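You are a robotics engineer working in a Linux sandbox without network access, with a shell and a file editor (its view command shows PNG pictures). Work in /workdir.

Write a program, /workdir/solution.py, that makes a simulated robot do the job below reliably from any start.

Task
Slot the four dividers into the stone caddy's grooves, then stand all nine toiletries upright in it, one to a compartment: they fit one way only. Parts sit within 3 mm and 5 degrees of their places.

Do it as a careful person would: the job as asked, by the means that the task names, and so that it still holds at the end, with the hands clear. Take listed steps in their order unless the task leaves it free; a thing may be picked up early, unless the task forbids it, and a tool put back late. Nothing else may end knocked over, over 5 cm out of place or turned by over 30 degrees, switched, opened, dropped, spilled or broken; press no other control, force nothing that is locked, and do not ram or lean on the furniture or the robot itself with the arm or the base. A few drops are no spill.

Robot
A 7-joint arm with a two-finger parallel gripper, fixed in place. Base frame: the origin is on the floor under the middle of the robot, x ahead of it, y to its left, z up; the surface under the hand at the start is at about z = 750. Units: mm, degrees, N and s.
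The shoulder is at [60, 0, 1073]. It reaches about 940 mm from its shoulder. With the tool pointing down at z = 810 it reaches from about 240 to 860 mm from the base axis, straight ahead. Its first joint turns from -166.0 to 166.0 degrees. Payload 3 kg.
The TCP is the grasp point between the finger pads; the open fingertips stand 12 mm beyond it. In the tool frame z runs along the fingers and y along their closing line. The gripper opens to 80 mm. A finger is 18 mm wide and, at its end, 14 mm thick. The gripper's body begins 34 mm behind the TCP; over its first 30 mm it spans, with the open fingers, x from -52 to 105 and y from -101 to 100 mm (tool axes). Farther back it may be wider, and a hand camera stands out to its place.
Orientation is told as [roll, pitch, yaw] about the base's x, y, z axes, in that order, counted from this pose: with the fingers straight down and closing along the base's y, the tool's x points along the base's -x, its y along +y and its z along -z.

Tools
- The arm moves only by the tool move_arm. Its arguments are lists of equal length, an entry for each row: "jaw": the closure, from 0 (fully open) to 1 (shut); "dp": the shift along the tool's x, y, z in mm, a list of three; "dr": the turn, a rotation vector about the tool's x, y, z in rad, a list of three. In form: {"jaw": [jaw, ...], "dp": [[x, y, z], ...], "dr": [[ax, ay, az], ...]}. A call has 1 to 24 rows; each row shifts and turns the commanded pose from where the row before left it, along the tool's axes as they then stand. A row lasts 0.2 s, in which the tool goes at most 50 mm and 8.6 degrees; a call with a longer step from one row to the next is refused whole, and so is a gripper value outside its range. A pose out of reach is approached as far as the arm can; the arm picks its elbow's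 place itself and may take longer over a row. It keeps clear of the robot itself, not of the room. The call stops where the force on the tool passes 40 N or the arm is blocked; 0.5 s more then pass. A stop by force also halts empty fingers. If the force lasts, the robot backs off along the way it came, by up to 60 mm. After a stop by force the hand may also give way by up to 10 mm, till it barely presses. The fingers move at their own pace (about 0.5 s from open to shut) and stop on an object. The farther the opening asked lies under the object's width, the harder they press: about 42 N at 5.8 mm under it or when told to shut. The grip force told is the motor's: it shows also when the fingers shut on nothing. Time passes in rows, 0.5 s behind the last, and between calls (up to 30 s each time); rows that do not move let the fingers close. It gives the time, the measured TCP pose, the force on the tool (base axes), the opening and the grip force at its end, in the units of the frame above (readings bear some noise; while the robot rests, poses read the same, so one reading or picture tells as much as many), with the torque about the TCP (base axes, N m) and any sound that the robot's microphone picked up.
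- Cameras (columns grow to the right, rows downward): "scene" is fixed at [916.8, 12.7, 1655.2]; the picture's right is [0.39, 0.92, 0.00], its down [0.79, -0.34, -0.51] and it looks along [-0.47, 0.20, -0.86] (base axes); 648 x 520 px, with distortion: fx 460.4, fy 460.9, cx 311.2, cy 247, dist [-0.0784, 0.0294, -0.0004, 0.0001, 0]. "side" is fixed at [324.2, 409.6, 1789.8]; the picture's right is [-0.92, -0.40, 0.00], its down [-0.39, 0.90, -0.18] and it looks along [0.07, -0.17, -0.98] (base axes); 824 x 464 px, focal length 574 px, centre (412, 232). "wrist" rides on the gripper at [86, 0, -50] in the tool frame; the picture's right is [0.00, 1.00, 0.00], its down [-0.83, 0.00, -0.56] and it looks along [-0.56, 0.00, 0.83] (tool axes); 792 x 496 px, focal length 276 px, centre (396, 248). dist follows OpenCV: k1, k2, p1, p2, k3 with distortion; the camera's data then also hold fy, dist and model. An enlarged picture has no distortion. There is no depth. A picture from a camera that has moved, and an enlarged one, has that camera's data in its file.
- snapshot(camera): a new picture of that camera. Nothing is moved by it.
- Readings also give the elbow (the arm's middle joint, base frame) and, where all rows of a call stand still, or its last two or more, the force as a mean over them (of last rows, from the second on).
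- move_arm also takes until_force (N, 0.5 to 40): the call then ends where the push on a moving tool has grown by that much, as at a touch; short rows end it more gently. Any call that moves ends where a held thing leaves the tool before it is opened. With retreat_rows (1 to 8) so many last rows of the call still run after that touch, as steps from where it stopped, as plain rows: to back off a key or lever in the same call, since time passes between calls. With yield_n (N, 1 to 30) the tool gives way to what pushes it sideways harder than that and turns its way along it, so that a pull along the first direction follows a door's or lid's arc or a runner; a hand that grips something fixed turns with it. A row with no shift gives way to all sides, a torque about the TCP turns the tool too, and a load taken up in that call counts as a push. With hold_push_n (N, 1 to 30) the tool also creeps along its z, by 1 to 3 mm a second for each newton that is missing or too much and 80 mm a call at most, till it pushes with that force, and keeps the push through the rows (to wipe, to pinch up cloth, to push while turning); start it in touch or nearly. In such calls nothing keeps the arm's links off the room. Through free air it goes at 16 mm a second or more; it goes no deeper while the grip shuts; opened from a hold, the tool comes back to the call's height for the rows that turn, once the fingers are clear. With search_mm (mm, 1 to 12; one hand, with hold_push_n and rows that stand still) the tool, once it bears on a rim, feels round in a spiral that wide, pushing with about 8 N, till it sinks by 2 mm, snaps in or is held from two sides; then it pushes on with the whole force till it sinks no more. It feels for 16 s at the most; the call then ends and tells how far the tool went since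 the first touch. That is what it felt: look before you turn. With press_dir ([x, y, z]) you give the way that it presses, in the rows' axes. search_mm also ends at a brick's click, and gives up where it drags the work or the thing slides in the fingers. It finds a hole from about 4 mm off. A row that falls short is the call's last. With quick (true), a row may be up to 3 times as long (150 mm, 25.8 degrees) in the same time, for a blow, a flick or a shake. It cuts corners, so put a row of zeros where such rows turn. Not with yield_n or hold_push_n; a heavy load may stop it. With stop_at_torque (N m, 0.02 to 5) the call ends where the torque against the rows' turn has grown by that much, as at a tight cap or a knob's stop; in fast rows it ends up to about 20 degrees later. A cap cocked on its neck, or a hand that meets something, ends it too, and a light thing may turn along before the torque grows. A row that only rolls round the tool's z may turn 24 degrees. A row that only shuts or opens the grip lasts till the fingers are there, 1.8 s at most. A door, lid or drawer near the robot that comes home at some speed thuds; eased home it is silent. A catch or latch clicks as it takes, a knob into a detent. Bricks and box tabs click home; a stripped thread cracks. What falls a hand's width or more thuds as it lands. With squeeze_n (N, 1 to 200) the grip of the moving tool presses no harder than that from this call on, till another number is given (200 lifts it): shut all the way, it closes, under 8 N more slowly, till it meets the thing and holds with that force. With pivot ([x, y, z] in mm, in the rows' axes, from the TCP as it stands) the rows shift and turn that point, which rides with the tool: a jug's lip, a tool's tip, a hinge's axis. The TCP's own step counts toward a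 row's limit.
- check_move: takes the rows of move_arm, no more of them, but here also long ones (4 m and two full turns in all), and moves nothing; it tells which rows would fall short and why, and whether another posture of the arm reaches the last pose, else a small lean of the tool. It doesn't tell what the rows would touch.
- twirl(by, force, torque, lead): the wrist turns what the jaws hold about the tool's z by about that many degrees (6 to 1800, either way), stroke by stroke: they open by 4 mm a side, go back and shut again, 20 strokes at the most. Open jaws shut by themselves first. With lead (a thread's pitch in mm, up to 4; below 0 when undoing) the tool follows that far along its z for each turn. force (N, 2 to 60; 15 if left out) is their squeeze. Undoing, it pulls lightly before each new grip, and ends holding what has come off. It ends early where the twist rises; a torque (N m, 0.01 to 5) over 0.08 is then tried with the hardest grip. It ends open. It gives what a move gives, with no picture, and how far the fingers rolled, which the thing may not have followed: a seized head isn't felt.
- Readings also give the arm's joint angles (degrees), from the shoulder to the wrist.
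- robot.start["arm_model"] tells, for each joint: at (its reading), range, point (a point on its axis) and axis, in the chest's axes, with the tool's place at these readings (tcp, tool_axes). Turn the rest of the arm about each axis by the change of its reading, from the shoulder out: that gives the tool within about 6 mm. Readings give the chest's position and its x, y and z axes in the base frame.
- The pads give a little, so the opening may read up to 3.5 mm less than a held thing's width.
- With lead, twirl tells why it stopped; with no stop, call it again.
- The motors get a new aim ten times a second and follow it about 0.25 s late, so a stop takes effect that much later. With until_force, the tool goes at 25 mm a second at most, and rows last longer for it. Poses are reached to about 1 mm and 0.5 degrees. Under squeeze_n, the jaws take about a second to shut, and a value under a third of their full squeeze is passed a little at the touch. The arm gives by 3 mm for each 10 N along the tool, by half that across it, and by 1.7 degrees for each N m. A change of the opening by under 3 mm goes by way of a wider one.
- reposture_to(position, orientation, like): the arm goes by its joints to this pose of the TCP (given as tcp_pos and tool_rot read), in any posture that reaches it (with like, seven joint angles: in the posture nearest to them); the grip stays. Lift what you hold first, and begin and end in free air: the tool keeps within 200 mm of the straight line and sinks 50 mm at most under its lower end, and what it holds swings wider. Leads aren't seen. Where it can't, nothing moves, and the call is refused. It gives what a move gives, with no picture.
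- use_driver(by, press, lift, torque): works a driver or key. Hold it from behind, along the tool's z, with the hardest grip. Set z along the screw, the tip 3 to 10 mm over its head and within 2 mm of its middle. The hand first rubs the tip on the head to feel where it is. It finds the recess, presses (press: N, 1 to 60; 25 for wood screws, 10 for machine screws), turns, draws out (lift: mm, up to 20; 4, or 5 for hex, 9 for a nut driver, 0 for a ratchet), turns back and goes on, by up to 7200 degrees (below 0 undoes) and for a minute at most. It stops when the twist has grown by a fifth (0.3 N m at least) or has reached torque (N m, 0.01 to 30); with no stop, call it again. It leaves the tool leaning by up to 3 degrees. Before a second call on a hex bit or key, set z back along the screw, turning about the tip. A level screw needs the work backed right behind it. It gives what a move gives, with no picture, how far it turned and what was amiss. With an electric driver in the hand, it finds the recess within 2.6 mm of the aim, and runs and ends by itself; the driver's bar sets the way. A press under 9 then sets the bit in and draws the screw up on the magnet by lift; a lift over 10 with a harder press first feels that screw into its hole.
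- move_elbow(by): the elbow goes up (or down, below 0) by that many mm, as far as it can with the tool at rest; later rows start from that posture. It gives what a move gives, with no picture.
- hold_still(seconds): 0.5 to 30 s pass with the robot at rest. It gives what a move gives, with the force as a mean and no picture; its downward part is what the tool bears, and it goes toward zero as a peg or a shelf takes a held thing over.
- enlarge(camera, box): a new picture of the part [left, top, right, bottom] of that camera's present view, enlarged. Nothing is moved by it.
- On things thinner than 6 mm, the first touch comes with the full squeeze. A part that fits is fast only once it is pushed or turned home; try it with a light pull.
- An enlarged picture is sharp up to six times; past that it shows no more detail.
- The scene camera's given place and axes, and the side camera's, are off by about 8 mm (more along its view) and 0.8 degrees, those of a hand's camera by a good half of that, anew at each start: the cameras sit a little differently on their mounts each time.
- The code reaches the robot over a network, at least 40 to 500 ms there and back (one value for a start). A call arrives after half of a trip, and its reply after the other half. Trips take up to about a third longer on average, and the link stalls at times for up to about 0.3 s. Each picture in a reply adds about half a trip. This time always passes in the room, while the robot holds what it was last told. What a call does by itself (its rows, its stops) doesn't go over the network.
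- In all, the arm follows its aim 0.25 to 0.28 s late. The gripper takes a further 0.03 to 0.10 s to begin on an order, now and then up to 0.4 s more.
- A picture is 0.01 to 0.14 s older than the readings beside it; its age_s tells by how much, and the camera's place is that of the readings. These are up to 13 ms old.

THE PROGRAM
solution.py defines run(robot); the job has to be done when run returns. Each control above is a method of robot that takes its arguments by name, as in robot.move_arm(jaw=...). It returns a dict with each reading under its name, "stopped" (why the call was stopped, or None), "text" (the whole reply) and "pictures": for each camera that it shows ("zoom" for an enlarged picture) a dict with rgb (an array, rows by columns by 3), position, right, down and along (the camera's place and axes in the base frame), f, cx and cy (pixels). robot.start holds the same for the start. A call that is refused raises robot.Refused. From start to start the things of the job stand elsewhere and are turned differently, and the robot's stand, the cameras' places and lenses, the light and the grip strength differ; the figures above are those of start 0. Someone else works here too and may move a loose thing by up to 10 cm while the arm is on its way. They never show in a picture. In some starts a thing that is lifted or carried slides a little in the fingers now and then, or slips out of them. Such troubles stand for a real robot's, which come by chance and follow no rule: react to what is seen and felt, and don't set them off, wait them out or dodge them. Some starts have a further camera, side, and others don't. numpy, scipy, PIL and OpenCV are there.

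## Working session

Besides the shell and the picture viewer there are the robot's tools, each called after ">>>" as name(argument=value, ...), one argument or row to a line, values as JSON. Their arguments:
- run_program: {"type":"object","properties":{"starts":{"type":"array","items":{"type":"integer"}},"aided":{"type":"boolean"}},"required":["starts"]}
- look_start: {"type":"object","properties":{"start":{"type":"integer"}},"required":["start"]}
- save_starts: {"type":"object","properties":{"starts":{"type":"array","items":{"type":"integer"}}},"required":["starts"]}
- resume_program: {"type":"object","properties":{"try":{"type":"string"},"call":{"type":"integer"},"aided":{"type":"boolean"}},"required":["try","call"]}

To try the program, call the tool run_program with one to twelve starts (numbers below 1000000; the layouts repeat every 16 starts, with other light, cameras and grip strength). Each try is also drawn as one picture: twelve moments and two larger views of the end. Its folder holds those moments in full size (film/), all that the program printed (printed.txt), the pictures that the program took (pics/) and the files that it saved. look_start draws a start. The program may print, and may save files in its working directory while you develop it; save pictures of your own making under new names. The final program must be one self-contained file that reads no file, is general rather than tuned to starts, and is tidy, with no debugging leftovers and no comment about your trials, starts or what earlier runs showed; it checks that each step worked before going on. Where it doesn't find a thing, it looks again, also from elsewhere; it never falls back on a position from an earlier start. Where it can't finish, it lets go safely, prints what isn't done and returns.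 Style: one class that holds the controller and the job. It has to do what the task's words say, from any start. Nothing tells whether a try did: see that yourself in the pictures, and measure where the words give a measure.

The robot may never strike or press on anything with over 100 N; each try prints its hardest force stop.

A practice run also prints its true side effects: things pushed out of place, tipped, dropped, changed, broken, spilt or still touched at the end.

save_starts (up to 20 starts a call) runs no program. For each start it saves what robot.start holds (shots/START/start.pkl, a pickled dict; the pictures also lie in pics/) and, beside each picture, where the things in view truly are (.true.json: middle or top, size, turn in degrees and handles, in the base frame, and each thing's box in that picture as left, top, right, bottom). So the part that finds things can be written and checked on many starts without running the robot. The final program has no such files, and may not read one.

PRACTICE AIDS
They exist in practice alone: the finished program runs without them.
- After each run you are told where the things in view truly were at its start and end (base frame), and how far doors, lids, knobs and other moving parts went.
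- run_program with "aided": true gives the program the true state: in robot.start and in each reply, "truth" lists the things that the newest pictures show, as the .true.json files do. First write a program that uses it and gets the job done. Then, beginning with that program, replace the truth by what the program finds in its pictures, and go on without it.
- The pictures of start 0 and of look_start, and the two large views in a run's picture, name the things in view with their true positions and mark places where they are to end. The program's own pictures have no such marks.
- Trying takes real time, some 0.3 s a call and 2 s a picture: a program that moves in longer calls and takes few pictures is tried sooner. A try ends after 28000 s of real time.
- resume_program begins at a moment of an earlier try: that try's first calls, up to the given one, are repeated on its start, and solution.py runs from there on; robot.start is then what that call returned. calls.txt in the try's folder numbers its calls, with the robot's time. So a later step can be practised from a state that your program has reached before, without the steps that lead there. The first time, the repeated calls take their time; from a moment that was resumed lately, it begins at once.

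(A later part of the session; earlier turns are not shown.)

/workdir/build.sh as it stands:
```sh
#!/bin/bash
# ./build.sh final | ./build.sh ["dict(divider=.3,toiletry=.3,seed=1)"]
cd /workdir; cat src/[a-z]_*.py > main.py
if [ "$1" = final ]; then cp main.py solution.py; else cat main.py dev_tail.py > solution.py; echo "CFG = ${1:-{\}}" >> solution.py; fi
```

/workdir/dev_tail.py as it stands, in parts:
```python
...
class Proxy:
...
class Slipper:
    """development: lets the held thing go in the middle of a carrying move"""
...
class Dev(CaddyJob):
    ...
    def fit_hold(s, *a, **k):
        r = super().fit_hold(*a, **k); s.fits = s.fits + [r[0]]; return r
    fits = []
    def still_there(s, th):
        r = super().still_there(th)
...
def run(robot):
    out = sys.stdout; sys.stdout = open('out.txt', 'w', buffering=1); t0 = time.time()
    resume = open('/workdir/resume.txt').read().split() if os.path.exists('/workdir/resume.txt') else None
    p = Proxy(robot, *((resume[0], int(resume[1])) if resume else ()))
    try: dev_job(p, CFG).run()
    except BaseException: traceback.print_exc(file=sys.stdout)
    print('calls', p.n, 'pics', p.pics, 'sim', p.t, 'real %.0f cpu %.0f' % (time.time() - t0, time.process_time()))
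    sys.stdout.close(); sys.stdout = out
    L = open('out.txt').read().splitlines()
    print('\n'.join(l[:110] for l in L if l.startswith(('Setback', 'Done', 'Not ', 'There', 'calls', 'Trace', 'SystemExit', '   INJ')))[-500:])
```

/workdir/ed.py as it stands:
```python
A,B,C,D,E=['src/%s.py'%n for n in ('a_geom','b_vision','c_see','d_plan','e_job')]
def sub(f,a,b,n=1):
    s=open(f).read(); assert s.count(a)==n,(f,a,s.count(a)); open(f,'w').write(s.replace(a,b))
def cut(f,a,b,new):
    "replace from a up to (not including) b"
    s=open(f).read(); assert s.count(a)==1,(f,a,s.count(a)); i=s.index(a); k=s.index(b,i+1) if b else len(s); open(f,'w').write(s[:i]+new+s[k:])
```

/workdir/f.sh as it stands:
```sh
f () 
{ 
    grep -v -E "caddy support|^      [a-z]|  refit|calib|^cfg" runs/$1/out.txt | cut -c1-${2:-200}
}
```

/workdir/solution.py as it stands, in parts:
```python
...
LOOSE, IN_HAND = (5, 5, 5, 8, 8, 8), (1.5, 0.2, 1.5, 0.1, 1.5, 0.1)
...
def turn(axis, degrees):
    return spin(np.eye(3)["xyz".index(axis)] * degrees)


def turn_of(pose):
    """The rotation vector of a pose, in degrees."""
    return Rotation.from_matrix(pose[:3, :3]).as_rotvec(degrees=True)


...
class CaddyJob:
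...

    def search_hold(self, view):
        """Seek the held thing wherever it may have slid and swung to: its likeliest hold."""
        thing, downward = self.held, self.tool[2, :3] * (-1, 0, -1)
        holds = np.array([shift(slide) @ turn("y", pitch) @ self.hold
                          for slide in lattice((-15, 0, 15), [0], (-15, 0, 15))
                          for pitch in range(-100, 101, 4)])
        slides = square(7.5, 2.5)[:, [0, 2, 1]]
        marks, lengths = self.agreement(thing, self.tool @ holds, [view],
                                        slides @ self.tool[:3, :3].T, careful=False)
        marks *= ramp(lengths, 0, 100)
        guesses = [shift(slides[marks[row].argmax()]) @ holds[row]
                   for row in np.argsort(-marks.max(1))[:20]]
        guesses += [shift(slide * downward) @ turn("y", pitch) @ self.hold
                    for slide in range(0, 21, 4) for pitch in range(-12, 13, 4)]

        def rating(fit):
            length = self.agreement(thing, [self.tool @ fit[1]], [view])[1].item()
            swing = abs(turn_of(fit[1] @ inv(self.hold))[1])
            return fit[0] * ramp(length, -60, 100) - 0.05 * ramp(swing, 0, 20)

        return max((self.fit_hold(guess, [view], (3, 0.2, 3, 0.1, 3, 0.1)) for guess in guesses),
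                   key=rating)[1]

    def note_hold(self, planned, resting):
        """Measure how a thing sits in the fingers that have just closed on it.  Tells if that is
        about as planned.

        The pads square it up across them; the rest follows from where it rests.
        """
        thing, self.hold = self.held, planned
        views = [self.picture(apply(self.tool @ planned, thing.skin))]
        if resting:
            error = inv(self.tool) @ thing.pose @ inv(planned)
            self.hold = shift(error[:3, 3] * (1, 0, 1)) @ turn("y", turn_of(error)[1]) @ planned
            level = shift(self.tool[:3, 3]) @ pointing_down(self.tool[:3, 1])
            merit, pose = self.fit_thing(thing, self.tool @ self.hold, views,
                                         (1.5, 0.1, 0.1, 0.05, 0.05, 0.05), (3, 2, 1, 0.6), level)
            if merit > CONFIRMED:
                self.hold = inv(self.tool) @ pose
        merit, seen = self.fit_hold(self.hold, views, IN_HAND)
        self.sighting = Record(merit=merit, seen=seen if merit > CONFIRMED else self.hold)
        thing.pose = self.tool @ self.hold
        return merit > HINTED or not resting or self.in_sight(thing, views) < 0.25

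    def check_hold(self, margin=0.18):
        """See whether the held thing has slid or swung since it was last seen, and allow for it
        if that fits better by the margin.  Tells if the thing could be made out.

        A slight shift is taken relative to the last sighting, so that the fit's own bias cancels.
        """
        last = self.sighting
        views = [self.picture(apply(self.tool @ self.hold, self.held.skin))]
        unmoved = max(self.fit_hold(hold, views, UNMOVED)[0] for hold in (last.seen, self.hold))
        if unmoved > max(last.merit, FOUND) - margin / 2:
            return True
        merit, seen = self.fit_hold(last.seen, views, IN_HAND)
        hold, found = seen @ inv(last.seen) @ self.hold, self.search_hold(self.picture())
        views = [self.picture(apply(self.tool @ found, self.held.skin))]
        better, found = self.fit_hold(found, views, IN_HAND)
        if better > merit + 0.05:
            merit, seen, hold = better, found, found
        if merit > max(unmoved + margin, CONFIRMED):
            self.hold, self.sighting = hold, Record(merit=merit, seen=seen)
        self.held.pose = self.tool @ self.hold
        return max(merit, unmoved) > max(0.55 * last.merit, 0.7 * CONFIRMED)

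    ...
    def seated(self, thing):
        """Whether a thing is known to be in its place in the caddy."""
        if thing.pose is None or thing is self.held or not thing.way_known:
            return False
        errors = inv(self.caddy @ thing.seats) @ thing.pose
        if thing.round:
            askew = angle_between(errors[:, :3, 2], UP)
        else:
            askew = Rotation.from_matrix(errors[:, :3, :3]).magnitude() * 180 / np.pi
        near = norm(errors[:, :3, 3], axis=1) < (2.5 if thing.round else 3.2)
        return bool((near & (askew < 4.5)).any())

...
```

```bash
cd /workdir; export OMP_NUM_THREADS=1; cp -r src src_v6; cp solution.py sol_023.py; cat > /tmp/e7.py <<'E'
import sys; sys.path.insert(0,'/workdir')
from ed import *
sub(C,"    def search_hold(self, view):",'''    def twisted(self, hold, views):
        """The hold with the twist that fits best: a bottle can turn as its cap is pinched."""
        cap = self.held.parts[-1]
        if self.held.round or not cap.round or abs(self.width - 2 * cap.half[0]) > 2.5:
            return hold
        fits = [(self.fit_hold(hold @ turn("z", twist), views, IN_HAND)[0] - 0.015 * abs(twist),
                 hold @ turn("z", twist)) for twist in np.arange(-6, 7, 1.5)]
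        return max(fits, key=by_merit)[1]

    def search_hold(self, view):''')
sub(C,"""        merit, seen = self.fit_hold(self.hold, views, IN_HAND)
        self.sighting""","""        self.hold = self.twisted(self.hold, views)
        merit, seen = self.fit_hold(self.hold, views, IN_HAND)
        self.sighting""")
sub(C,"merit, seen = self.fit_hold(last.seen, views, IN_HAND)","merit, seen = self.fit_hold(self.twisted(last.seen, views), views, IN_HAND)")
sub(C,"better, found = self.fit_hold(found, views, IN_HAND)","better, found = self.fit_hold(self.twisted(found, views), views, IN_HAND)")
sub(D,"(askew < 4.5)","(askew < 4.0)")
sub('dev_tail.py',"r = super().fit_hold(*a, **k); s.fits = s.fits + [r[0]]; return r","r = super().fit_hold(*a, **k); s.fits = s.fits + [r[0]]; return r\n    def twisted(s, h, v):\n        f = s.fits; r = super().twisted(h, v); s.fits = f; return r")
E
python3 /tmp/e7.py; ./build.sh; cat > /tmp/ty.py <<'E'
import sys,io,contextlib; sys.path.insert(0,'/workdir')
from solution import *
rows=[]
class Y(Dev):
    def twisted(s,h,v):
        r=super().twisted(h,v); t=turn_of(inv(h)@r)[2]
        if r is not h: rows.append('%s:%.1f'%(s.held.name[:4],t))
        return h
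for run in sys.argv[1:]:
    with contextlib.redirect_stdout(io.StringIO()):
        p=Proxy(None,f'runs/{run}/rec.pkl',10**6); r=Slipper(p); j=Y(r); r.job=j; j.cfg={}
        try: j.run()
        except SystemExit as e: rows.append(str(e))
    print(run,' '.join(rows),flush=True); rows.clear()
E
(python3 /tmp/ty.py 023_start10{0,1,2} > /tmp/ya.txt 2>&1 &); python3 /tmp/ty.py 023_start10{4,5,6,7}; cat /tmp/ya.txt; . ./f.sh; for r in 100 102 105; do f 023_start$r 200 | grep -E "Setback|closely|MOVE|seek" | sed -e 's/ tcp .*//' -e 's/guess.*->/->/' -e 's/  */ /g' -e 's/^#[0-9]* p[0-9]* //' | grep -A4 Setback | cut -c1-120; done
```

```text
023_start104 nail:-0.0 nail:-1.5 nail:0.0 scen:0.0 rose:1.5 talc:-0.0
023_start105 nail:-4.5 nail:3.0 nail:3.0 nail:1.5 scen:0.0 rose:-0.0 talc:1.5 talc:3.0 talc:3.0
023_start106 nail:1.5 nail:0.0 scen:0.0 rose:0.0 rose:-0.0 rose:0.0 rose:-0.0 talc:0.0
023_start107 nail:0.0 scen:-0.0 rose:-0.0 talc:0.0
023_start100 nail:0.0 nail:0.0 scen:-0.0 rose:0.0 talc:1.5 talc:-3.0 talc:-1.5
023_start101 nail:3.0 scen:-0.0 rose:0.0 talc:-0.0
023_start102 nail:-1.5 scen:-0.0 scen:-0.0 rose:0.0 talc:-0.0 talc:0.0 talc:0.0
Setback: the short divider slipped out of the fingers.
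t275 closely short divider True -> [ 99.8 -187.3 1.9] tilt 90.0 yaw 179.4 True
t275 seek short divider [ 99.8 -187.3 1.9] tilt 90.0 yaw 179.4 cpu 4
t275 MOVE short divider to [248. -52.5 2. ] up 0.0 cost 478.2 tilt 10/10 w 30/42
t332 MOVE nail polish to [-360. -135. -9.] up 1.0 cost 34.1 tilt 10/10 w 15/27
--
Setback: the short divider has shifted too far in the fingers.
t482 closely short divider True -> [-53. -67.3 54.2] tilt 89.4 yaw -90.1 True
t495 MOVE short divider to [255. -75. 0.] up 1.0 cost 61.4 tilt 57/44 w 4/16
t558 MOVE short divider to [-25. 0. 10.] up 1.0 cost 2.7 tilt 10/10 w 4/16
t634 MOVE short divider to [39. 0. 10.] up 1.0 cost 7.8 tilt 10/10 w 4/16
--
Setback: the hair oil bottle slipped out of the fingers.
t1291 closely hair oil bottle True -> [-255.9 22.8 -0.1] tilt 0.0 yaw 44.5 True
t1291 seek hair oil bottle [-255.9 22.8 -0.1] tilt 0.0 yaw 44.5 cpu 4
t1291 MOVE hair oil bottle to [-50. -13. 10.] up 1.0 cost 0.4 tilt 0/0 w 20/32
Setback: the lip balm slipped out of the fingers.
t477 closely lip balm True -> [-131.9 -124.2 0. ] tilt 0.0 yaw -54.0 True
t477 seek lip balm [-131.9 -124.2 0. ] tilt 0.0 yaw -54.0 cpu 4
t477 MOVE lip balm to [ 57. -51. 10.] up 1.0 cost 0.0 tilt 0/0 w 25/37
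t540 MOVE soap carton to [57. 38. 10.] up 1.0 cost 1.5 tilt 0/0 w 51/63
--
Setback: the scent bottle slipped out of the fingers.
t918 closely scent bottle True -> [ 224.1 -103.2 -0. ] tilt 0.0 yaw 102.0 True
t918 seek scent bottle [ 224.1 -103.2 -0. ] tilt 0.0 yaw 102.0 cpu 5
t918 MOVE scent bottle to [-50. -51. 10.] up 1.0 cost 0.2 tilt 0/0 w 18/30
t989 MOVE rose water bottle to [ 7. -51. 10.] up 1.0 cost 0.5 tilt 0/0 w 20/32
Setback: the cotton bud box slipped out of the fingers.
t856 closely cotton bud box True -> [146.3 36.3 0.1] tilt 0.0 yaw 52.0 False
t856 seek cotton bud box [146.3 36.3 0.1] tilt 0.0 yaw 52.0 cpu 3
t866 MOVE cotton bud box to [-50. 38. 10.] up 1.0 cost 0.2 tilt 0/0 w 51/63
t936 MOVE nail polish to [ 57. -13. 10.] up 1.0 cost 0.2 tilt 0/0 w 15/27
```

```bash
cd /workdir; . ./f.sh; f 023_start100 220 | sed -n '/t275 MOVE/,/t634 MOVE/p' | cut -c1-190
```

```text
#153 p37 t275 MOVE short divider to [248.  -52.5   2. ] up 0.0 cost 478.2 tilt 10/10 w 30/42 tcp [  0.  -10.9  15. ] cpu 5
#166 p40 t302   grip 0.77 d [ 0.3 -0.3  1.5] [ 0.  -0.1 -0.1] w 28.9 F [-0.4  0.2  4.1]  179.7
#169 p41 t308   hold True 0.91 0.88  120.1
#179 p41 t325   lower True steps 8 off [-0.3 -0.3 -0. ] F [-2.   0.8  6.4] maxlat 2.1 maxT 0.07  
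#183 p42 t332 MOVE nail polish to [-360. -135.   -9.] up 1.0 cost 34.1 tilt 10/10 w 15/27 tcp [ 0. -0. 68.] cpu 8
#196 p45 t360   grip 0.80 d [-0.8  0.  -0.5] [-0.   0.1  0. ] w 14.2 F [0.1 0.1 0.2]  -157.8
#200 p46 t372   hold True 0.74 0.70  -150.0
#210 p46 t391   lower True steps 8 off [0.3 0.  0.1] F [-1.7  0.1  8.7] maxlat 1.7 maxT 0.05  
#214 p47 t397 MOVE short divider to [-35.  -77.2  69.1] up -0.0 cost 110.6 tilt 45/51 w 30/42 tcp [-35.  -12.3  15. ] cpu 3
#228 p50 t423   grip 0.95 d [-0.8 -0.   0.9] [-0.  -0.2  0. ] w 28.8 F [0.1 0.7 4.2]  119.9
#235 p53 t441   hold True 0.18 0.17 0.37 0.56 SLID [-8.3 -0.5 -1.6] [ 0.1  4.7 -0.1]  -105.1
Setback: the short divider has shifted too far in the fingers.
#236 p54 t441   hold True 0.57 0.57  -105.1
   #238 STOP stopped in row 17: touch F [0.4, -0.1, -0.2] w 28.7
#252 p59 t482   closely short divider True guess [-50.6 -79.3  75.5] tilt 89.7 yaw -102.9 -> [-53.  -67.3  54.2] tilt 89.4 yaw -90.1 True
#258 p62 t495 survey shor=0.61 shor=0.64 cold=0.97 lip =0.71 soap=0.89 cott=0.89 nail=0.81 scen=0.69 rose=0.59 talc=0.82 hair=0.70
#258 p62 t495 MOVE short divider to [255. -75.   0.] up 1.0 cost 61.4 tilt 57/44 w 4/16 tcp [-56.  -0.  26.] cpu 2
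#271 p65 t520   grip 0.82 d [-1.3 -0.1  1.1] [ 0.   0.2 -0. ] w 3.6 F [-0.7 -0.8  1.2]  -90.5
#275 p66 t531   hold True 0.87 0.85  90.0
#285 p66 t552   lower True steps 8 off [-0.2  0.1 -0.3] F [-0.3  0.6  5.2] maxlat 1.1 maxT 0.14  
#289 p67 t558 MOVE short divider to [-25.   0.  10.] up 1.0 cost 2.7 tilt 10/10 w 4/16 tcp [-14.  -0.  26.] cpu 0
#303 p70 t584   grip 0.89 d [ 1.1 -0.2  0.9] [ 0.  0. -0.] w 3.4 F [ 0.4 -0.1  1.6]  90.2
#308 p73 t592   hold True 0.62 0.56 0.70 0.65  90.2
#331 p73 t628   lower True steps 21 off [ 0.5 -0.1 -0.1] F [-0.8 -0.   4.7] maxlat 2.6 maxT 0.09  
#335 p74 t634 MOVE short divider to [39.  0. 10.] up 1.0 cost 7.8 tilt 10/10 w 4/16 tcp [-14.  -0.  26.] cpu 0
```

>>> run_program(
  starts=[108,109,110,111,112,113,114,115],
)

```text
start 108: the program ran to its end; ended at 1426 s after 743 calls; force stops 0; side effects: none; picture: runs/024_start108/film.png
truly, at the start (base frame, mm): long divider middle [489.0, 192.0, 774.0], turned -45.0 degrees; short divider middle [630.0, 50.0, 774.0], turned 135.0 degrees; long divider middle [660.0, 80.0, 774.0], turned 135.0 degrees; short divider middle [518.0, 221.0, 774.0], turned -45.0 degrees; cold cream jar middle [747.0, -72.0, 784.0], turned 161.0 degrees; lip balm middle [400.0, 474.0, 782.0], turned -71.0 degrees; soap carton middle [504.0, 299.0, 794.0], turned -94.0 degrees; cotton bud box middle [897.0, 8.0, 794.0], turned -134.0 degrees; nail polish middle [866.0, -76.0, 790.0], turned -154.0 degrees; scent bottle middle [443.0, 515.0, 795.0], turned -35.0 degrees; rose water bottle middle [828.0, 308.0, 801.0], turned -179.0 degrees; talc tin middle [570.0, 368.0, 816.0], turned 109.0 degrees; hair oil bottle middle [373.0, 298.0, 819.0], turned -11.0 degrees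; black work board middle [640.0, 202.0, 760.0], turned -45.0 degrees; stone caddy middle [675.0, 237.0, 779.0], turned -45.0 degrees
truly, at the end (base frame, mm): long divider middle [651.0, 212.0, 784.0], turned -45.0 degrees; short divider middle [703.0, 209.0, 784.0], turned 45.0 degrees; long divider middle [682.0, 244.0, 784.0], turned -45.0 degrees; short divider middle [658.0, 255.0, 784.0], turned 45.0 degrees; cold cream jar middle [707.0, 259.0, 794.0], turned -163.0 degrees; lip balm middle [681.0, 161.0, 801.0], turned -110.0 degrees; soap carton middle [743.0, 223.0, 804.0], turned 135.0 degrees; cotton bud box middle [667.0, 299.0, 809.0], turned -45.0 degrees; nail polish middle [706.0, 187.0, 809.0], turned 134.0 degrees; scent bottle middle [605.0, 236.0, 814.0], turned -45.0 degrees; rose water bottle middle [645.0, 197.0, 820.0], turned 135.0 degrees; talc tin middle [671.0, 222.0, 826.0], turned 135.0 degrees; hair oil bottle middle [631.0, 264.0, 829.0], turned -25.0 degrees; stone caddy middle [675.0, 237.0, 779.0], turned -45.0 degrees; black work board middle [640.0, 202.0, 760.0], turned -45.0 degrees; kettle lid middle [880.0, 522.0, 925.0], turned 32.0 degrees
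Setback: the cotton bud box slipped out of the fingers.
Setback: the cotton bud box slipped out of the fingers.
Done: four dividers and nine toiletries are in the caddy.
calls 743 pics 121 sim 1425.2 real 986 cpu 46

start 109: the program ran to its end; ended at 1381 s after 766 calls; force stops 0; side effects: none; picture: runs/024_start109/film.png
truly, at the start (base frame, mm): long divider middle [489.0, 333.0, 774.0], turned -45.0 degrees; short divider middle [630.0, 192.0, 774.0], turned 135.0 degrees; long divider middle [660.0, 221.0, 774.0], turned 135.0 degrees; short divider middle [518.0, 363.0, 774.0], turned -45.0 degrees; cold cream jar middle [935.0, 116.0, 775.0], turned -128.0 degrees; lip balm middle [435.0, 441.0, 791.0], turned -111.0 degrees; soap carton middle [462.0, 527.0, 794.0], turned 153.0 degrees; cotton bud box middle [790.0, 152.0, 799.0], turned 56.0 degrees; nail polish middle [740.0, 251.0, 799.0], turned 62.0 degrees; scent bottle middle [301.0, 527.0, 795.0], turned -65.0 degrees; rose water bottle middle [904.0, 223.0, 810.0], turned 31.0 degrees; talc tin middle [536.0, 413.0, 816.0], turned 32.0 degrees; hair oil bottle middle [379.0, 610.0, 810.0], turned -130.0 degrees; right wardrobe door middle [215.0, 908.0, 1231.0], turned to 0.0 degrees (shut 0.0, open 86.0)
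truly, at the end (base frame, mm): long divider middle [651.0, 354.0, 784.0], turned -45.0 degrees; short divider middle [657.0, 397.0, 784.0], turned 45.0 degrees; long divider middle [682.0, 385.0, 784.0], turned -45.0 degrees; short divider middle [703.0, 351.0, 784.0], turned 45.0 degrees; cold cream jar middle [706.0, 401.0, 794.0], turned -145.0 degrees; lip balm middle [679.0, 302.0, 801.0], turned -122.0 degrees; soap carton middle [743.0, 365.0, 804.0], turned -45.0 degrees; cotton bud box middle [667.0, 441.0, 809.0], turned -45.0 degrees; nail polish middle [706.0, 329.0, 809.0], turned 136.0 degrees; scent bottle middle [604.0, 378.0, 814.0], turned -45.0 degrees; rose water bottle middle [644.0, 338.0, 820.0], turned -45.0 degrees; talc tin middle [670.0, 364.0, 826.0], turned -46.0 degrees; hair oil bottle middle [631.0, 405.0, 829.0], turned -150.0 degrees; stone caddy middle [675.0, 379.0, 779.0], turned -45.0 degrees; black work board middle [640.0, 343.0, 760.0], turned -45.0 degrees; kettle lid middle [880.0, 664.0, 925.0], turned 32.0 degrees
truly, parts that move: right wardrobe door turns from 0 (shut) to 86 (open) degrees: 0 at the start, 0 to 0 on the way, 0 at the end; cutlery drawer slides from 0 (shut) to 310 (open) mm: 0 at the start, 0 to 0 on the way, 0 at the end; sundries drawer slides from 0 (shut) to 310 (open) mm: 0 at the start, 0 to 0 on the way, 0 at the end
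Setback: the lip balm slipped out of the fingers.
Setback: the cotton bud box isn't clear to take where it was seen.
Done: four dividers and nine toiletries are in the caddy.
calls 766 pics 131 sim 1381.0 real 979 cpu 47

start 110: the program ran to its end; ended at 1298 s after 668 calls; force stops 0; side effects: none; picture: runs/024_start110/film.png
truly, at the start (base frame, mm): long divider middle [524.0, 227.0, 774.0], turned -45.0 degrees; short divider middle [665.0, 86.0, 774.0], turned 135.0 degrees; long divider middle [695.0, 116.0, 774.0], turned 135.0 degrees; short divider middle [554.0, 257.0, 774.0], turned -45.0 degrees; cold cream jar middle [754.0, -19.0, 784.0], turned -63.0 degrees; lip balm middle [436.0, 500.0, 782.0], turned 76.0 degrees; soap carton middle [480.0, 553.0, 785.0], turned 46.0 degrees; cotton bud box middle [868.0, 166.0, 799.0], turned -178.0 degrees; nail polish middle [962.0, -12.0, 790.0], turned -115.0 degrees; scent bottle middle [336.0, 404.0, 795.0], turned -125.0 degrees; rose water bottle middle [772.0, 402.0, 801.0], turned 111.0 degrees; talc tin middle [636.0, 410.0, 816.0], turned -40.0 degrees; hair oil bottle middle [571.0, 352.0, 819.0], turned 62.0 degrees; black work board middle [675.0, 237.0, 760.0], turned -45.0 degrees; stone caddy middle [711.0, 273.0, 779.0], turned -45.0 degrees
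truly, at the end (base frame, mm): long divider middle [717.0, 279.0, 784.0], turned -45.0 degrees; short divider middle [739.0, 245.0, 784.0], turned 45.0 degrees; long divider middle [686.0, 248.0, 784.0], turned -45.0 degrees; short divider middle [693.0, 290.0, 784.0], turned 45.0 degrees; cold cream jar middle [743.0, 294.0, 794.0], turned -52.0 degrees; lip balm middle [716.0, 196.0, 801.0], turned 37.0 degrees; soap carton middle [778.0, 259.0, 804.0], turned -45.0 degrees; cotton bud box middle [703.0, 335.0, 809.0], turned -45.0 degrees; nail polish middle [743.0, 222.0, 809.0], turned -46.0 degrees; scent bottle middle [639.0, 272.0, 814.0], turned 134.0 degrees; rose water bottle middle [680.0, 231.0, 820.0], turned 136.0 degrees; talc tin middle [706.0, 258.0, 826.0], turned -45.0 degrees; hair oil bottle middle [666.0, 299.0, 829.0], turned 62.0 degrees; stone caddy middle [711.0, 272.0, 779.0], turned -45.0 degrees; black work board middle [675.0, 237.0, 760.0], turned -45.0 degrees; kettle lid middle [915.0, 558.0, 925.0], turned 32.0 degrees
Done: four dividers and nine toiletries are in the caddy.
calls 668 pics 95 sim 1297.3 real 930 cpu 40

start 111: the program ran to its end; ended at 1273 s after 695 calls; force stops 0; side effects: none; picture: runs/024_start111/film.png
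truly, at the start (base frame, mm): long divider middle [524.0, 298.0, 774.0], turned -45.0 degrees; short divider middle [665.0, 156.0, 774.0], turned 135.0 degrees; long divider middle [695.0, 186.0, 774.0], turned 135.0 degrees; short divider middle [554.0, 327.0, 774.0], turned -45.0 degrees; cold cream jar middle [777.0, 87.0, 784.0], turned 53.0 degrees; lip balm middle [422.0, 498.0, 782.0], turned 11.0 degrees; soap carton middle [573.0, 417.0, 794.0], turned 35.0 degrees; cotton bud box middle [890.0, 185.0, 799.0], turned 164.0 degrees; nail polish middle [841.0, 134.0, 799.0], turned -63.0 degrees; scent bottle middle [457.0, 590.0, 795.0], turned 36.0 degrees; rose water bottle middle [646.0, 496.0, 810.0], turned 26.0 degrees; talc tin middle [453.0, 411.0, 816.0], turned 166.0 degrees; hair oil bottle middle [485.0, 638.0, 769.0], turned 34.0 degrees; black work board middle [675.0, 308.0, 760.0], turned -45.0 degrees; stone caddy middle [711.0, 343.0, 779.0], turned -45.0 degrees
truly, at the end (base frame, mm): long divider middle [717.0, 349.0, 784.0], turned -45.0 degrees; short divider middle [738.0, 315.0, 784.0], turned 45.0 degrees; long divider middle [686.0, 318.0, 784.0], turned -45.0 degrees; short divider middle [693.0, 360.0, 784.0], turned 45.0 degrees; cold cream jar middle [742.0, 365.0, 794.0], turned 81.0 degrees; lip balm middle [714.0, 267.0, 801.0], turned -13.0 degrees; soap carton middle [777.0, 330.0, 804.0], turned -45.0 degrees; cotton bud box middle [702.0, 405.0, 809.0], turned 135.0 degrees; nail polish middle [742.0, 293.0, 809.0], turned -46.0 degrees; scent bottle middle [640.0, 342.0, 814.0], turned -45.0 degrees; rose water bottle middle [679.0, 302.0, 820.0], turned -44.0 degrees; talc tin middle [706.0, 329.0, 826.0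], turned 135.0 degrees; hair oil bottle middle [666.0, 370.0, 829.0], turned -71.0 degrees; stone caddy middle [711.0, 343.0, 779.0], turned -45.0 degrees; black work board middle [675.0, 308.0, 760.0], turned -45.0 degrees; kettle lid middle [915.0, 628.0, 925.0], turned 32.0 degrees
truly, parts that move: cutlery drawer slides from 0 (shut) to 310 (open) mm: 0 at the start, 0 to 0 on the way, 0 at the end
Done: four dividers and nine toiletries are in the caddy.
calls 695 pics 102 sim 1272.5 real 902 cpu 48

start 112: the program ran to its end; ended at 1063 s after 648 calls; force stops 0; side effects: none; picture: runs/024_start112/film.png
truly, at the start (base frame, mm): long divider middle [383.0, 227.0, 774.0], turned -45.0 degrees; short divider middle [524.0, 86.0, 774.0], turned 135.0 degrees; long divider middle [554.0, 115.0, 774.0], turned 135.0 degrees; short divider middle [412.0, 257.0, 774.0], turned -45.0 degrees; cold cream jar middle [797.0, 97.0, 784.0], turned -45.0 degrees; lip balm middle [268.0, 333.0, 791.0], turned -24.0 degrees; soap carton middle [337.0, 346.0, 794.0], turned 79.0 degrees; cotton bud box middle [661.0, 132.0, 799.0], turned 130.0 degrees; nail polish middle [722.0, 40.0, 799.0], turned 134.0 degrees; scent bottle middle [382.0, 438.0, 804.0], turned 110.0 degrees; rose water bottle middle [772.0, 173.0, 810.0], turned -22.0 degrees; talc tin middle [495.0, 410.0, 816.0], turned -40.0 degrees; hair oil bottle middle [297.0, 516.0, 810.0], turned 166.0 degrees
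truly, at the end (base frame, mm): long divider middle [545.0, 248.0, 784.0], turned -45.0 degrees; short divider middle [597.0, 244.0, 784.0], turned 45.0 degrees; long divider middle [576.0, 279.0, 784.0], turned -45.0 degrees; short divider middle [551.0, 290.0, 784.0], turned 45.0 degrees; cold cream jar middle [602.0, 294.0, 794.0], turned 5.0 degrees; lip balm middle [574.0, 196.0, 801.0], turned -68.0 degrees; soap carton middle [637.0, 258.0, 804.0], turned 135.0 degrees; cotton bud box middle [562.0, 335.0, 809.0], turned 135.0 degrees; nail polish middle [601.0, 222.0, 809.0], turned 135.0 degrees; scent bottle middle [498.0, 272.0, 814.0], turned 135.0 degrees; rose water bottle middle [539.0, 231.0, 820.0], turned -45.0 degrees; talc tin middle [566.0, 259.0, 826.0], turned -45.0 degrees; hair oil bottle middle [525.0, 298.0, 829.0], turned 128.0 degrees; stone caddy middle [570.0, 272.0, 779.0], turned -45.0 degrees; black work board middle [534.0, 237.0, 760.0], turned -45.0 degrees; kettle lid middle [773.0, 558.0, 925.0], turned 32.0 degrees
truly, parts that move: cutlery drawer slides from 0 (shut) to 310 (open) mm: 0 at the start, 0 to 0 on the way, 0 at the end
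Done: four dividers and nine toiletries are in the caddy.
calls 648 pics 95 sim 1062.8 real 797 cpu 38

start 113: the program ran to its end; ended at 1237 s after 701 calls; force stops 0; side effects: none; picture: runs/024_start113/film.png
truly, at the start (base frame, mm): long divider middle [453.0, 227.0, 774.0], turned -45.0 degrees; short divider middle [595.0, 86.0, 774.0], turned 135.0 degrees; long divider middle [624.0, 116.0, 774.0], turned 135.0 degrees; short divider middle [483.0, 257.0, 774.0], turned -45.0 degrees; cold cream jar middle [807.0, -83.0, 775.0], turned -14.0 degrees; lip balm middle [331.0, 350.0, 791.0], turned 133.0 degrees; soap carton middle [403.0, 536.0, 785.0], turned 116.0 degrees; cotton bud box middle [768.0, 96.0, 799.0], turned 169.0 degrees; nail polish middle [673.0, 125.0, 799.0], turned -3.0 degrees; scent bottle middle [510.0, 364.0, 804.0], turned -14.0 degrees; rose water bottle middle [818.0, 325.0, 762.0], turned -26.0 degrees; talc tin middle [725.0, 176.0, 816.0], turned -39.0 degrees; hair oil bottle middle [447.0, 393.0, 819.0], turned 164.0 degrees; black work board middle [604.0, 237.0, 760.0], turned -45.0 degrees; stone caddy middle [640.0, 272.0, 779.0], turned -45.0 degrees
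truly, at the end (base frame, mm): long divider middle [647.0, 279.0, 784.0], turned -45.0 degrees; short divider middle [668.0, 245.0, 784.0], turned 45.0 degrees; long divider middle [616.0, 248.0, 784.0], turned -45.0 degrees; short divider middle [623.0, 290.0, 784.0], turned 45.0 degrees; cold cream jar middle [672.0, 295.0, 794.0], turned 16.0 degrees; lip balm middle [644.0, 196.0, 801.0], turned 145.0 degrees; soap carton middle [708.0, 259.0, 804.0], turned 135.0 degrees; cotton bud box middle [632.0, 334.0, 809.0], turned 135.0 degrees; nail polish middle [671.0, 223.0, 809.0], turned -46.0 degrees; scent bottle middle [569.0, 271.0, 814.0], turned -43.0 degrees; rose water bottle middle [609.0, 231.0, 820.0], turned -45.0 degrees; talc tin middle [636.0, 258.0, 826.0], turned -44.0 degrees; hair oil bottle middle [596.0, 298.0, 829.0], turned 150.0 degrees; stone caddy middle [640.0, 273.0, 779.0], turned -45.0 degrees; black work board middle [605.0, 237.0, 760.0], turned -45.0 degrees; kettle lid middle [844.0, 558.0, 925.0], turned 32.0 degrees
truly, parts that move: cutlery drawer slides from 0 (shut) to 310 (open) mm: 0 at the start, 0 to 0 on the way, 0 at the end
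Done: four dividers and nine toiletries are in the caddy.
calls 701 pics 104 sim 1236.4 real 876 cpu 43

start 114: the program ran to its end; ended at 1142 s after 672 calls; force stops 0; side effects: none; picture: runs/024_start114/film.png
truly, at the start (base frame, mm): long divider middle [210.0, 531.0, 774.0], turned 0.0 degrees; short divider middle [410.0, 531.0, 774.0], turned 180.0 degrees; long divider middle [410.0, 573.0, 774.0], turned -180.0 degrees; short divider middle [210.0, 573.0, 774.0], turned 0.0 degrees; cold cream jar middle [563.0, 528.0, 784.0], turned 64.0 degrees; lip balm middle [101.0, 582.0, 791.0], turned -79.0 degrees; soap carton middle [444.0, 650.0, 794.0], turned -148.0 degrees; cotton bud box middle [552.0, 715.0, 799.0], turned -158.0 degrees; nail polish middle [532.0, 612.0, 799.0], turned -126.0 degrees; scent bottle middle [75.0, 680.0, 804.0], turned 131.0 degrees; rose water bottle middle [202.0, 823.0, 801.0], turned -16.0 degrees; talc tin middle [151.0, 700.0, 816.0], turned 132.0 degrees; hair oil bottle middle [86.0, 509.0, 819.0], turned -153.0 degrees; black work board middle [310.0, 645.0, 760.0], turned 0.0 degrees; stone caddy middle [310.0, 695.0, 779.0], turned 0.0 degrees
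truly, at the end (base frame, mm): long divider middle [310.0, 704.0, 784.0], turned 0.0 degrees; short divider middle [349.0, 695.0, 784.0], turned 90.0 degrees; long divider middle [310.0, 660.0, 784.0], turned 0.0 degrees; short divider middle [285.0, 695.0, 784.0], turned 90.0 degrees; cold cream jar middle [316.0, 734.0, 794.0], turned 90.0 degrees; lip balm middle [367.0, 644.0, 801.0], turned -99.0 degrees; soap carton middle [367.0, 733.0, 804.0], turned -180.0 degrees; cotton bud box middle [259.0, 734.0, 809.0], turned -180.0 degrees; nail polish middle [367.0, 681.0, 809.0], turned -179.0 degrees; scent bottle middle [260.0, 644.0, 814.0], turned 180.0 degrees; rose water bottle middle [317.0, 644.0, 820.0], turned 1.0 degrees; talc tin middle [317.0, 683.0, 826.0], turned -2.0 degrees; hair oil bottle middle [260.0, 683.0, 829.0], turned -170.0 degrees; stone caddy middle [310.0, 695.0, 779.0], turned 0.0 degrees; black work board middle [310.0, 645.0, 760.0], turned 0.0 degrees; kettle lid middle [253.0, 1041.0, 925.0], turned 77.0 degrees
truly, parts that move: cutlery drawer slides from 0 (shut) to 310 (open) mm: 0 at the start, 0 to 0 on the way, 0 at the end
Done: four dividers and nine toiletries are in the caddy.
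calls 672 pics 97 sim 1141.7 real 817 cpu 38

start 115: the program ran to its end; ended at 1065 s after 601 calls; force stops 0; side effects: none; picture: runs/024_start115/film.png
truly, at the start (base frame, mm): long divider middle [418.0, 263.0, 774.0], turned -45.0 degrees; short divider middle [559.0, 121.0, 774.0], turned 135.0 degrees; long divider middle [589.0, 151.0, 774.0], turned 135.0 degrees; short divider middle [447.0, 292.0, 774.0], turned -45.0 degrees; cold cream jar middle [703.0, 195.0, 784.0], turned 180.0 degrees; lip balm middle [456.0, 408.0, 791.0], turned 3.0 degrees; soap carton middle [445.0, 490.0, 794.0], turned -107.0 degrees; cotton bud box middle [823.0, 50.0, 790.0], turned 93.0 degrees; nail polish middle [786.0, 154.0, 799.0], turned 166.0 degrees; scent bottle middle [286.0, 453.0, 795.0], turned -130.0 degrees; rose water bottle middle [777.0, 256.0, 810.0], turned 28.0 degrees; talc tin middle [320.0, 545.0, 807.0], turned -15.0 degrees; hair oil bottle middle [386.0, 578.0, 810.0], turned -43.0 degrees; black work board middle [569.0, 272.0, 760.0], turned -45.0 degrees; stone caddy middle [604.0, 308.0, 779.0], turned -45.0 degrees
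truly, at the end (base frame, mm): long divider middle [580.0, 283.0, 784.0], turned -45.0 degrees; short divider middle [632.0, 281.0, 784.0], turned 45.0 degrees; long divider middle [611.0, 314.0, 784.0], turned -45.0 degrees; short divider middle [587.0, 326.0, 784.0], turned 45.0 degrees; cold cream jar middle [636.0, 330.0, 794.0], turned -165.0 degrees; lip balm middle [610.0, 232.0, 801.0], turned -18.0 degrees; soap carton middle [671.0, 294.0, 804.0], turned -45.0 degrees; cotton bud box middle [596.0, 371.0, 809.0], turned 135.0 degrees; nail polish middle [635.0, 258.0, 809.0], turned 135.0 degrees; scent bottle middle [533.0, 307.0, 814.0], turned 135.0 degrees; rose water bottle middle [574.0, 266.0, 820.0], turned -44.0 degrees; talc tin middle [600.0, 294.0, 826.0], turned -44.0 degrees; hair oil bottle middle [558.0, 334.0, 829.0], turned -77.0 degrees; stone caddy middle [605.0, 308.0, 779.0], turned -45.0 degrees; black work board middle [569.0, 272.0, 760.0], turned -45.0 degrees; kettle lid middle [809.0, 593.0, 925.0], turned 32.0 degrees
truly, parts that move: right wardrobe door turns from 0 (shut) to 86 (open) degrees: 0 at the start, 0 to 0 on the way, 0 at the end
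Done: four dividers and nine toiletries are in the caddy.
calls 601 pics 85 sim 1064.1 real 759 cpu 33
```

```bash
cd /workdir
cp -r src src_v7; rm -rf runs/0{0,1}[0-6]_start*/*.pkl; ./build.sh "dict(divider=.3,toiletry=.45,seed=7,limit=4500)"; python3 -c "import solution"
```

```text
(no output)
```

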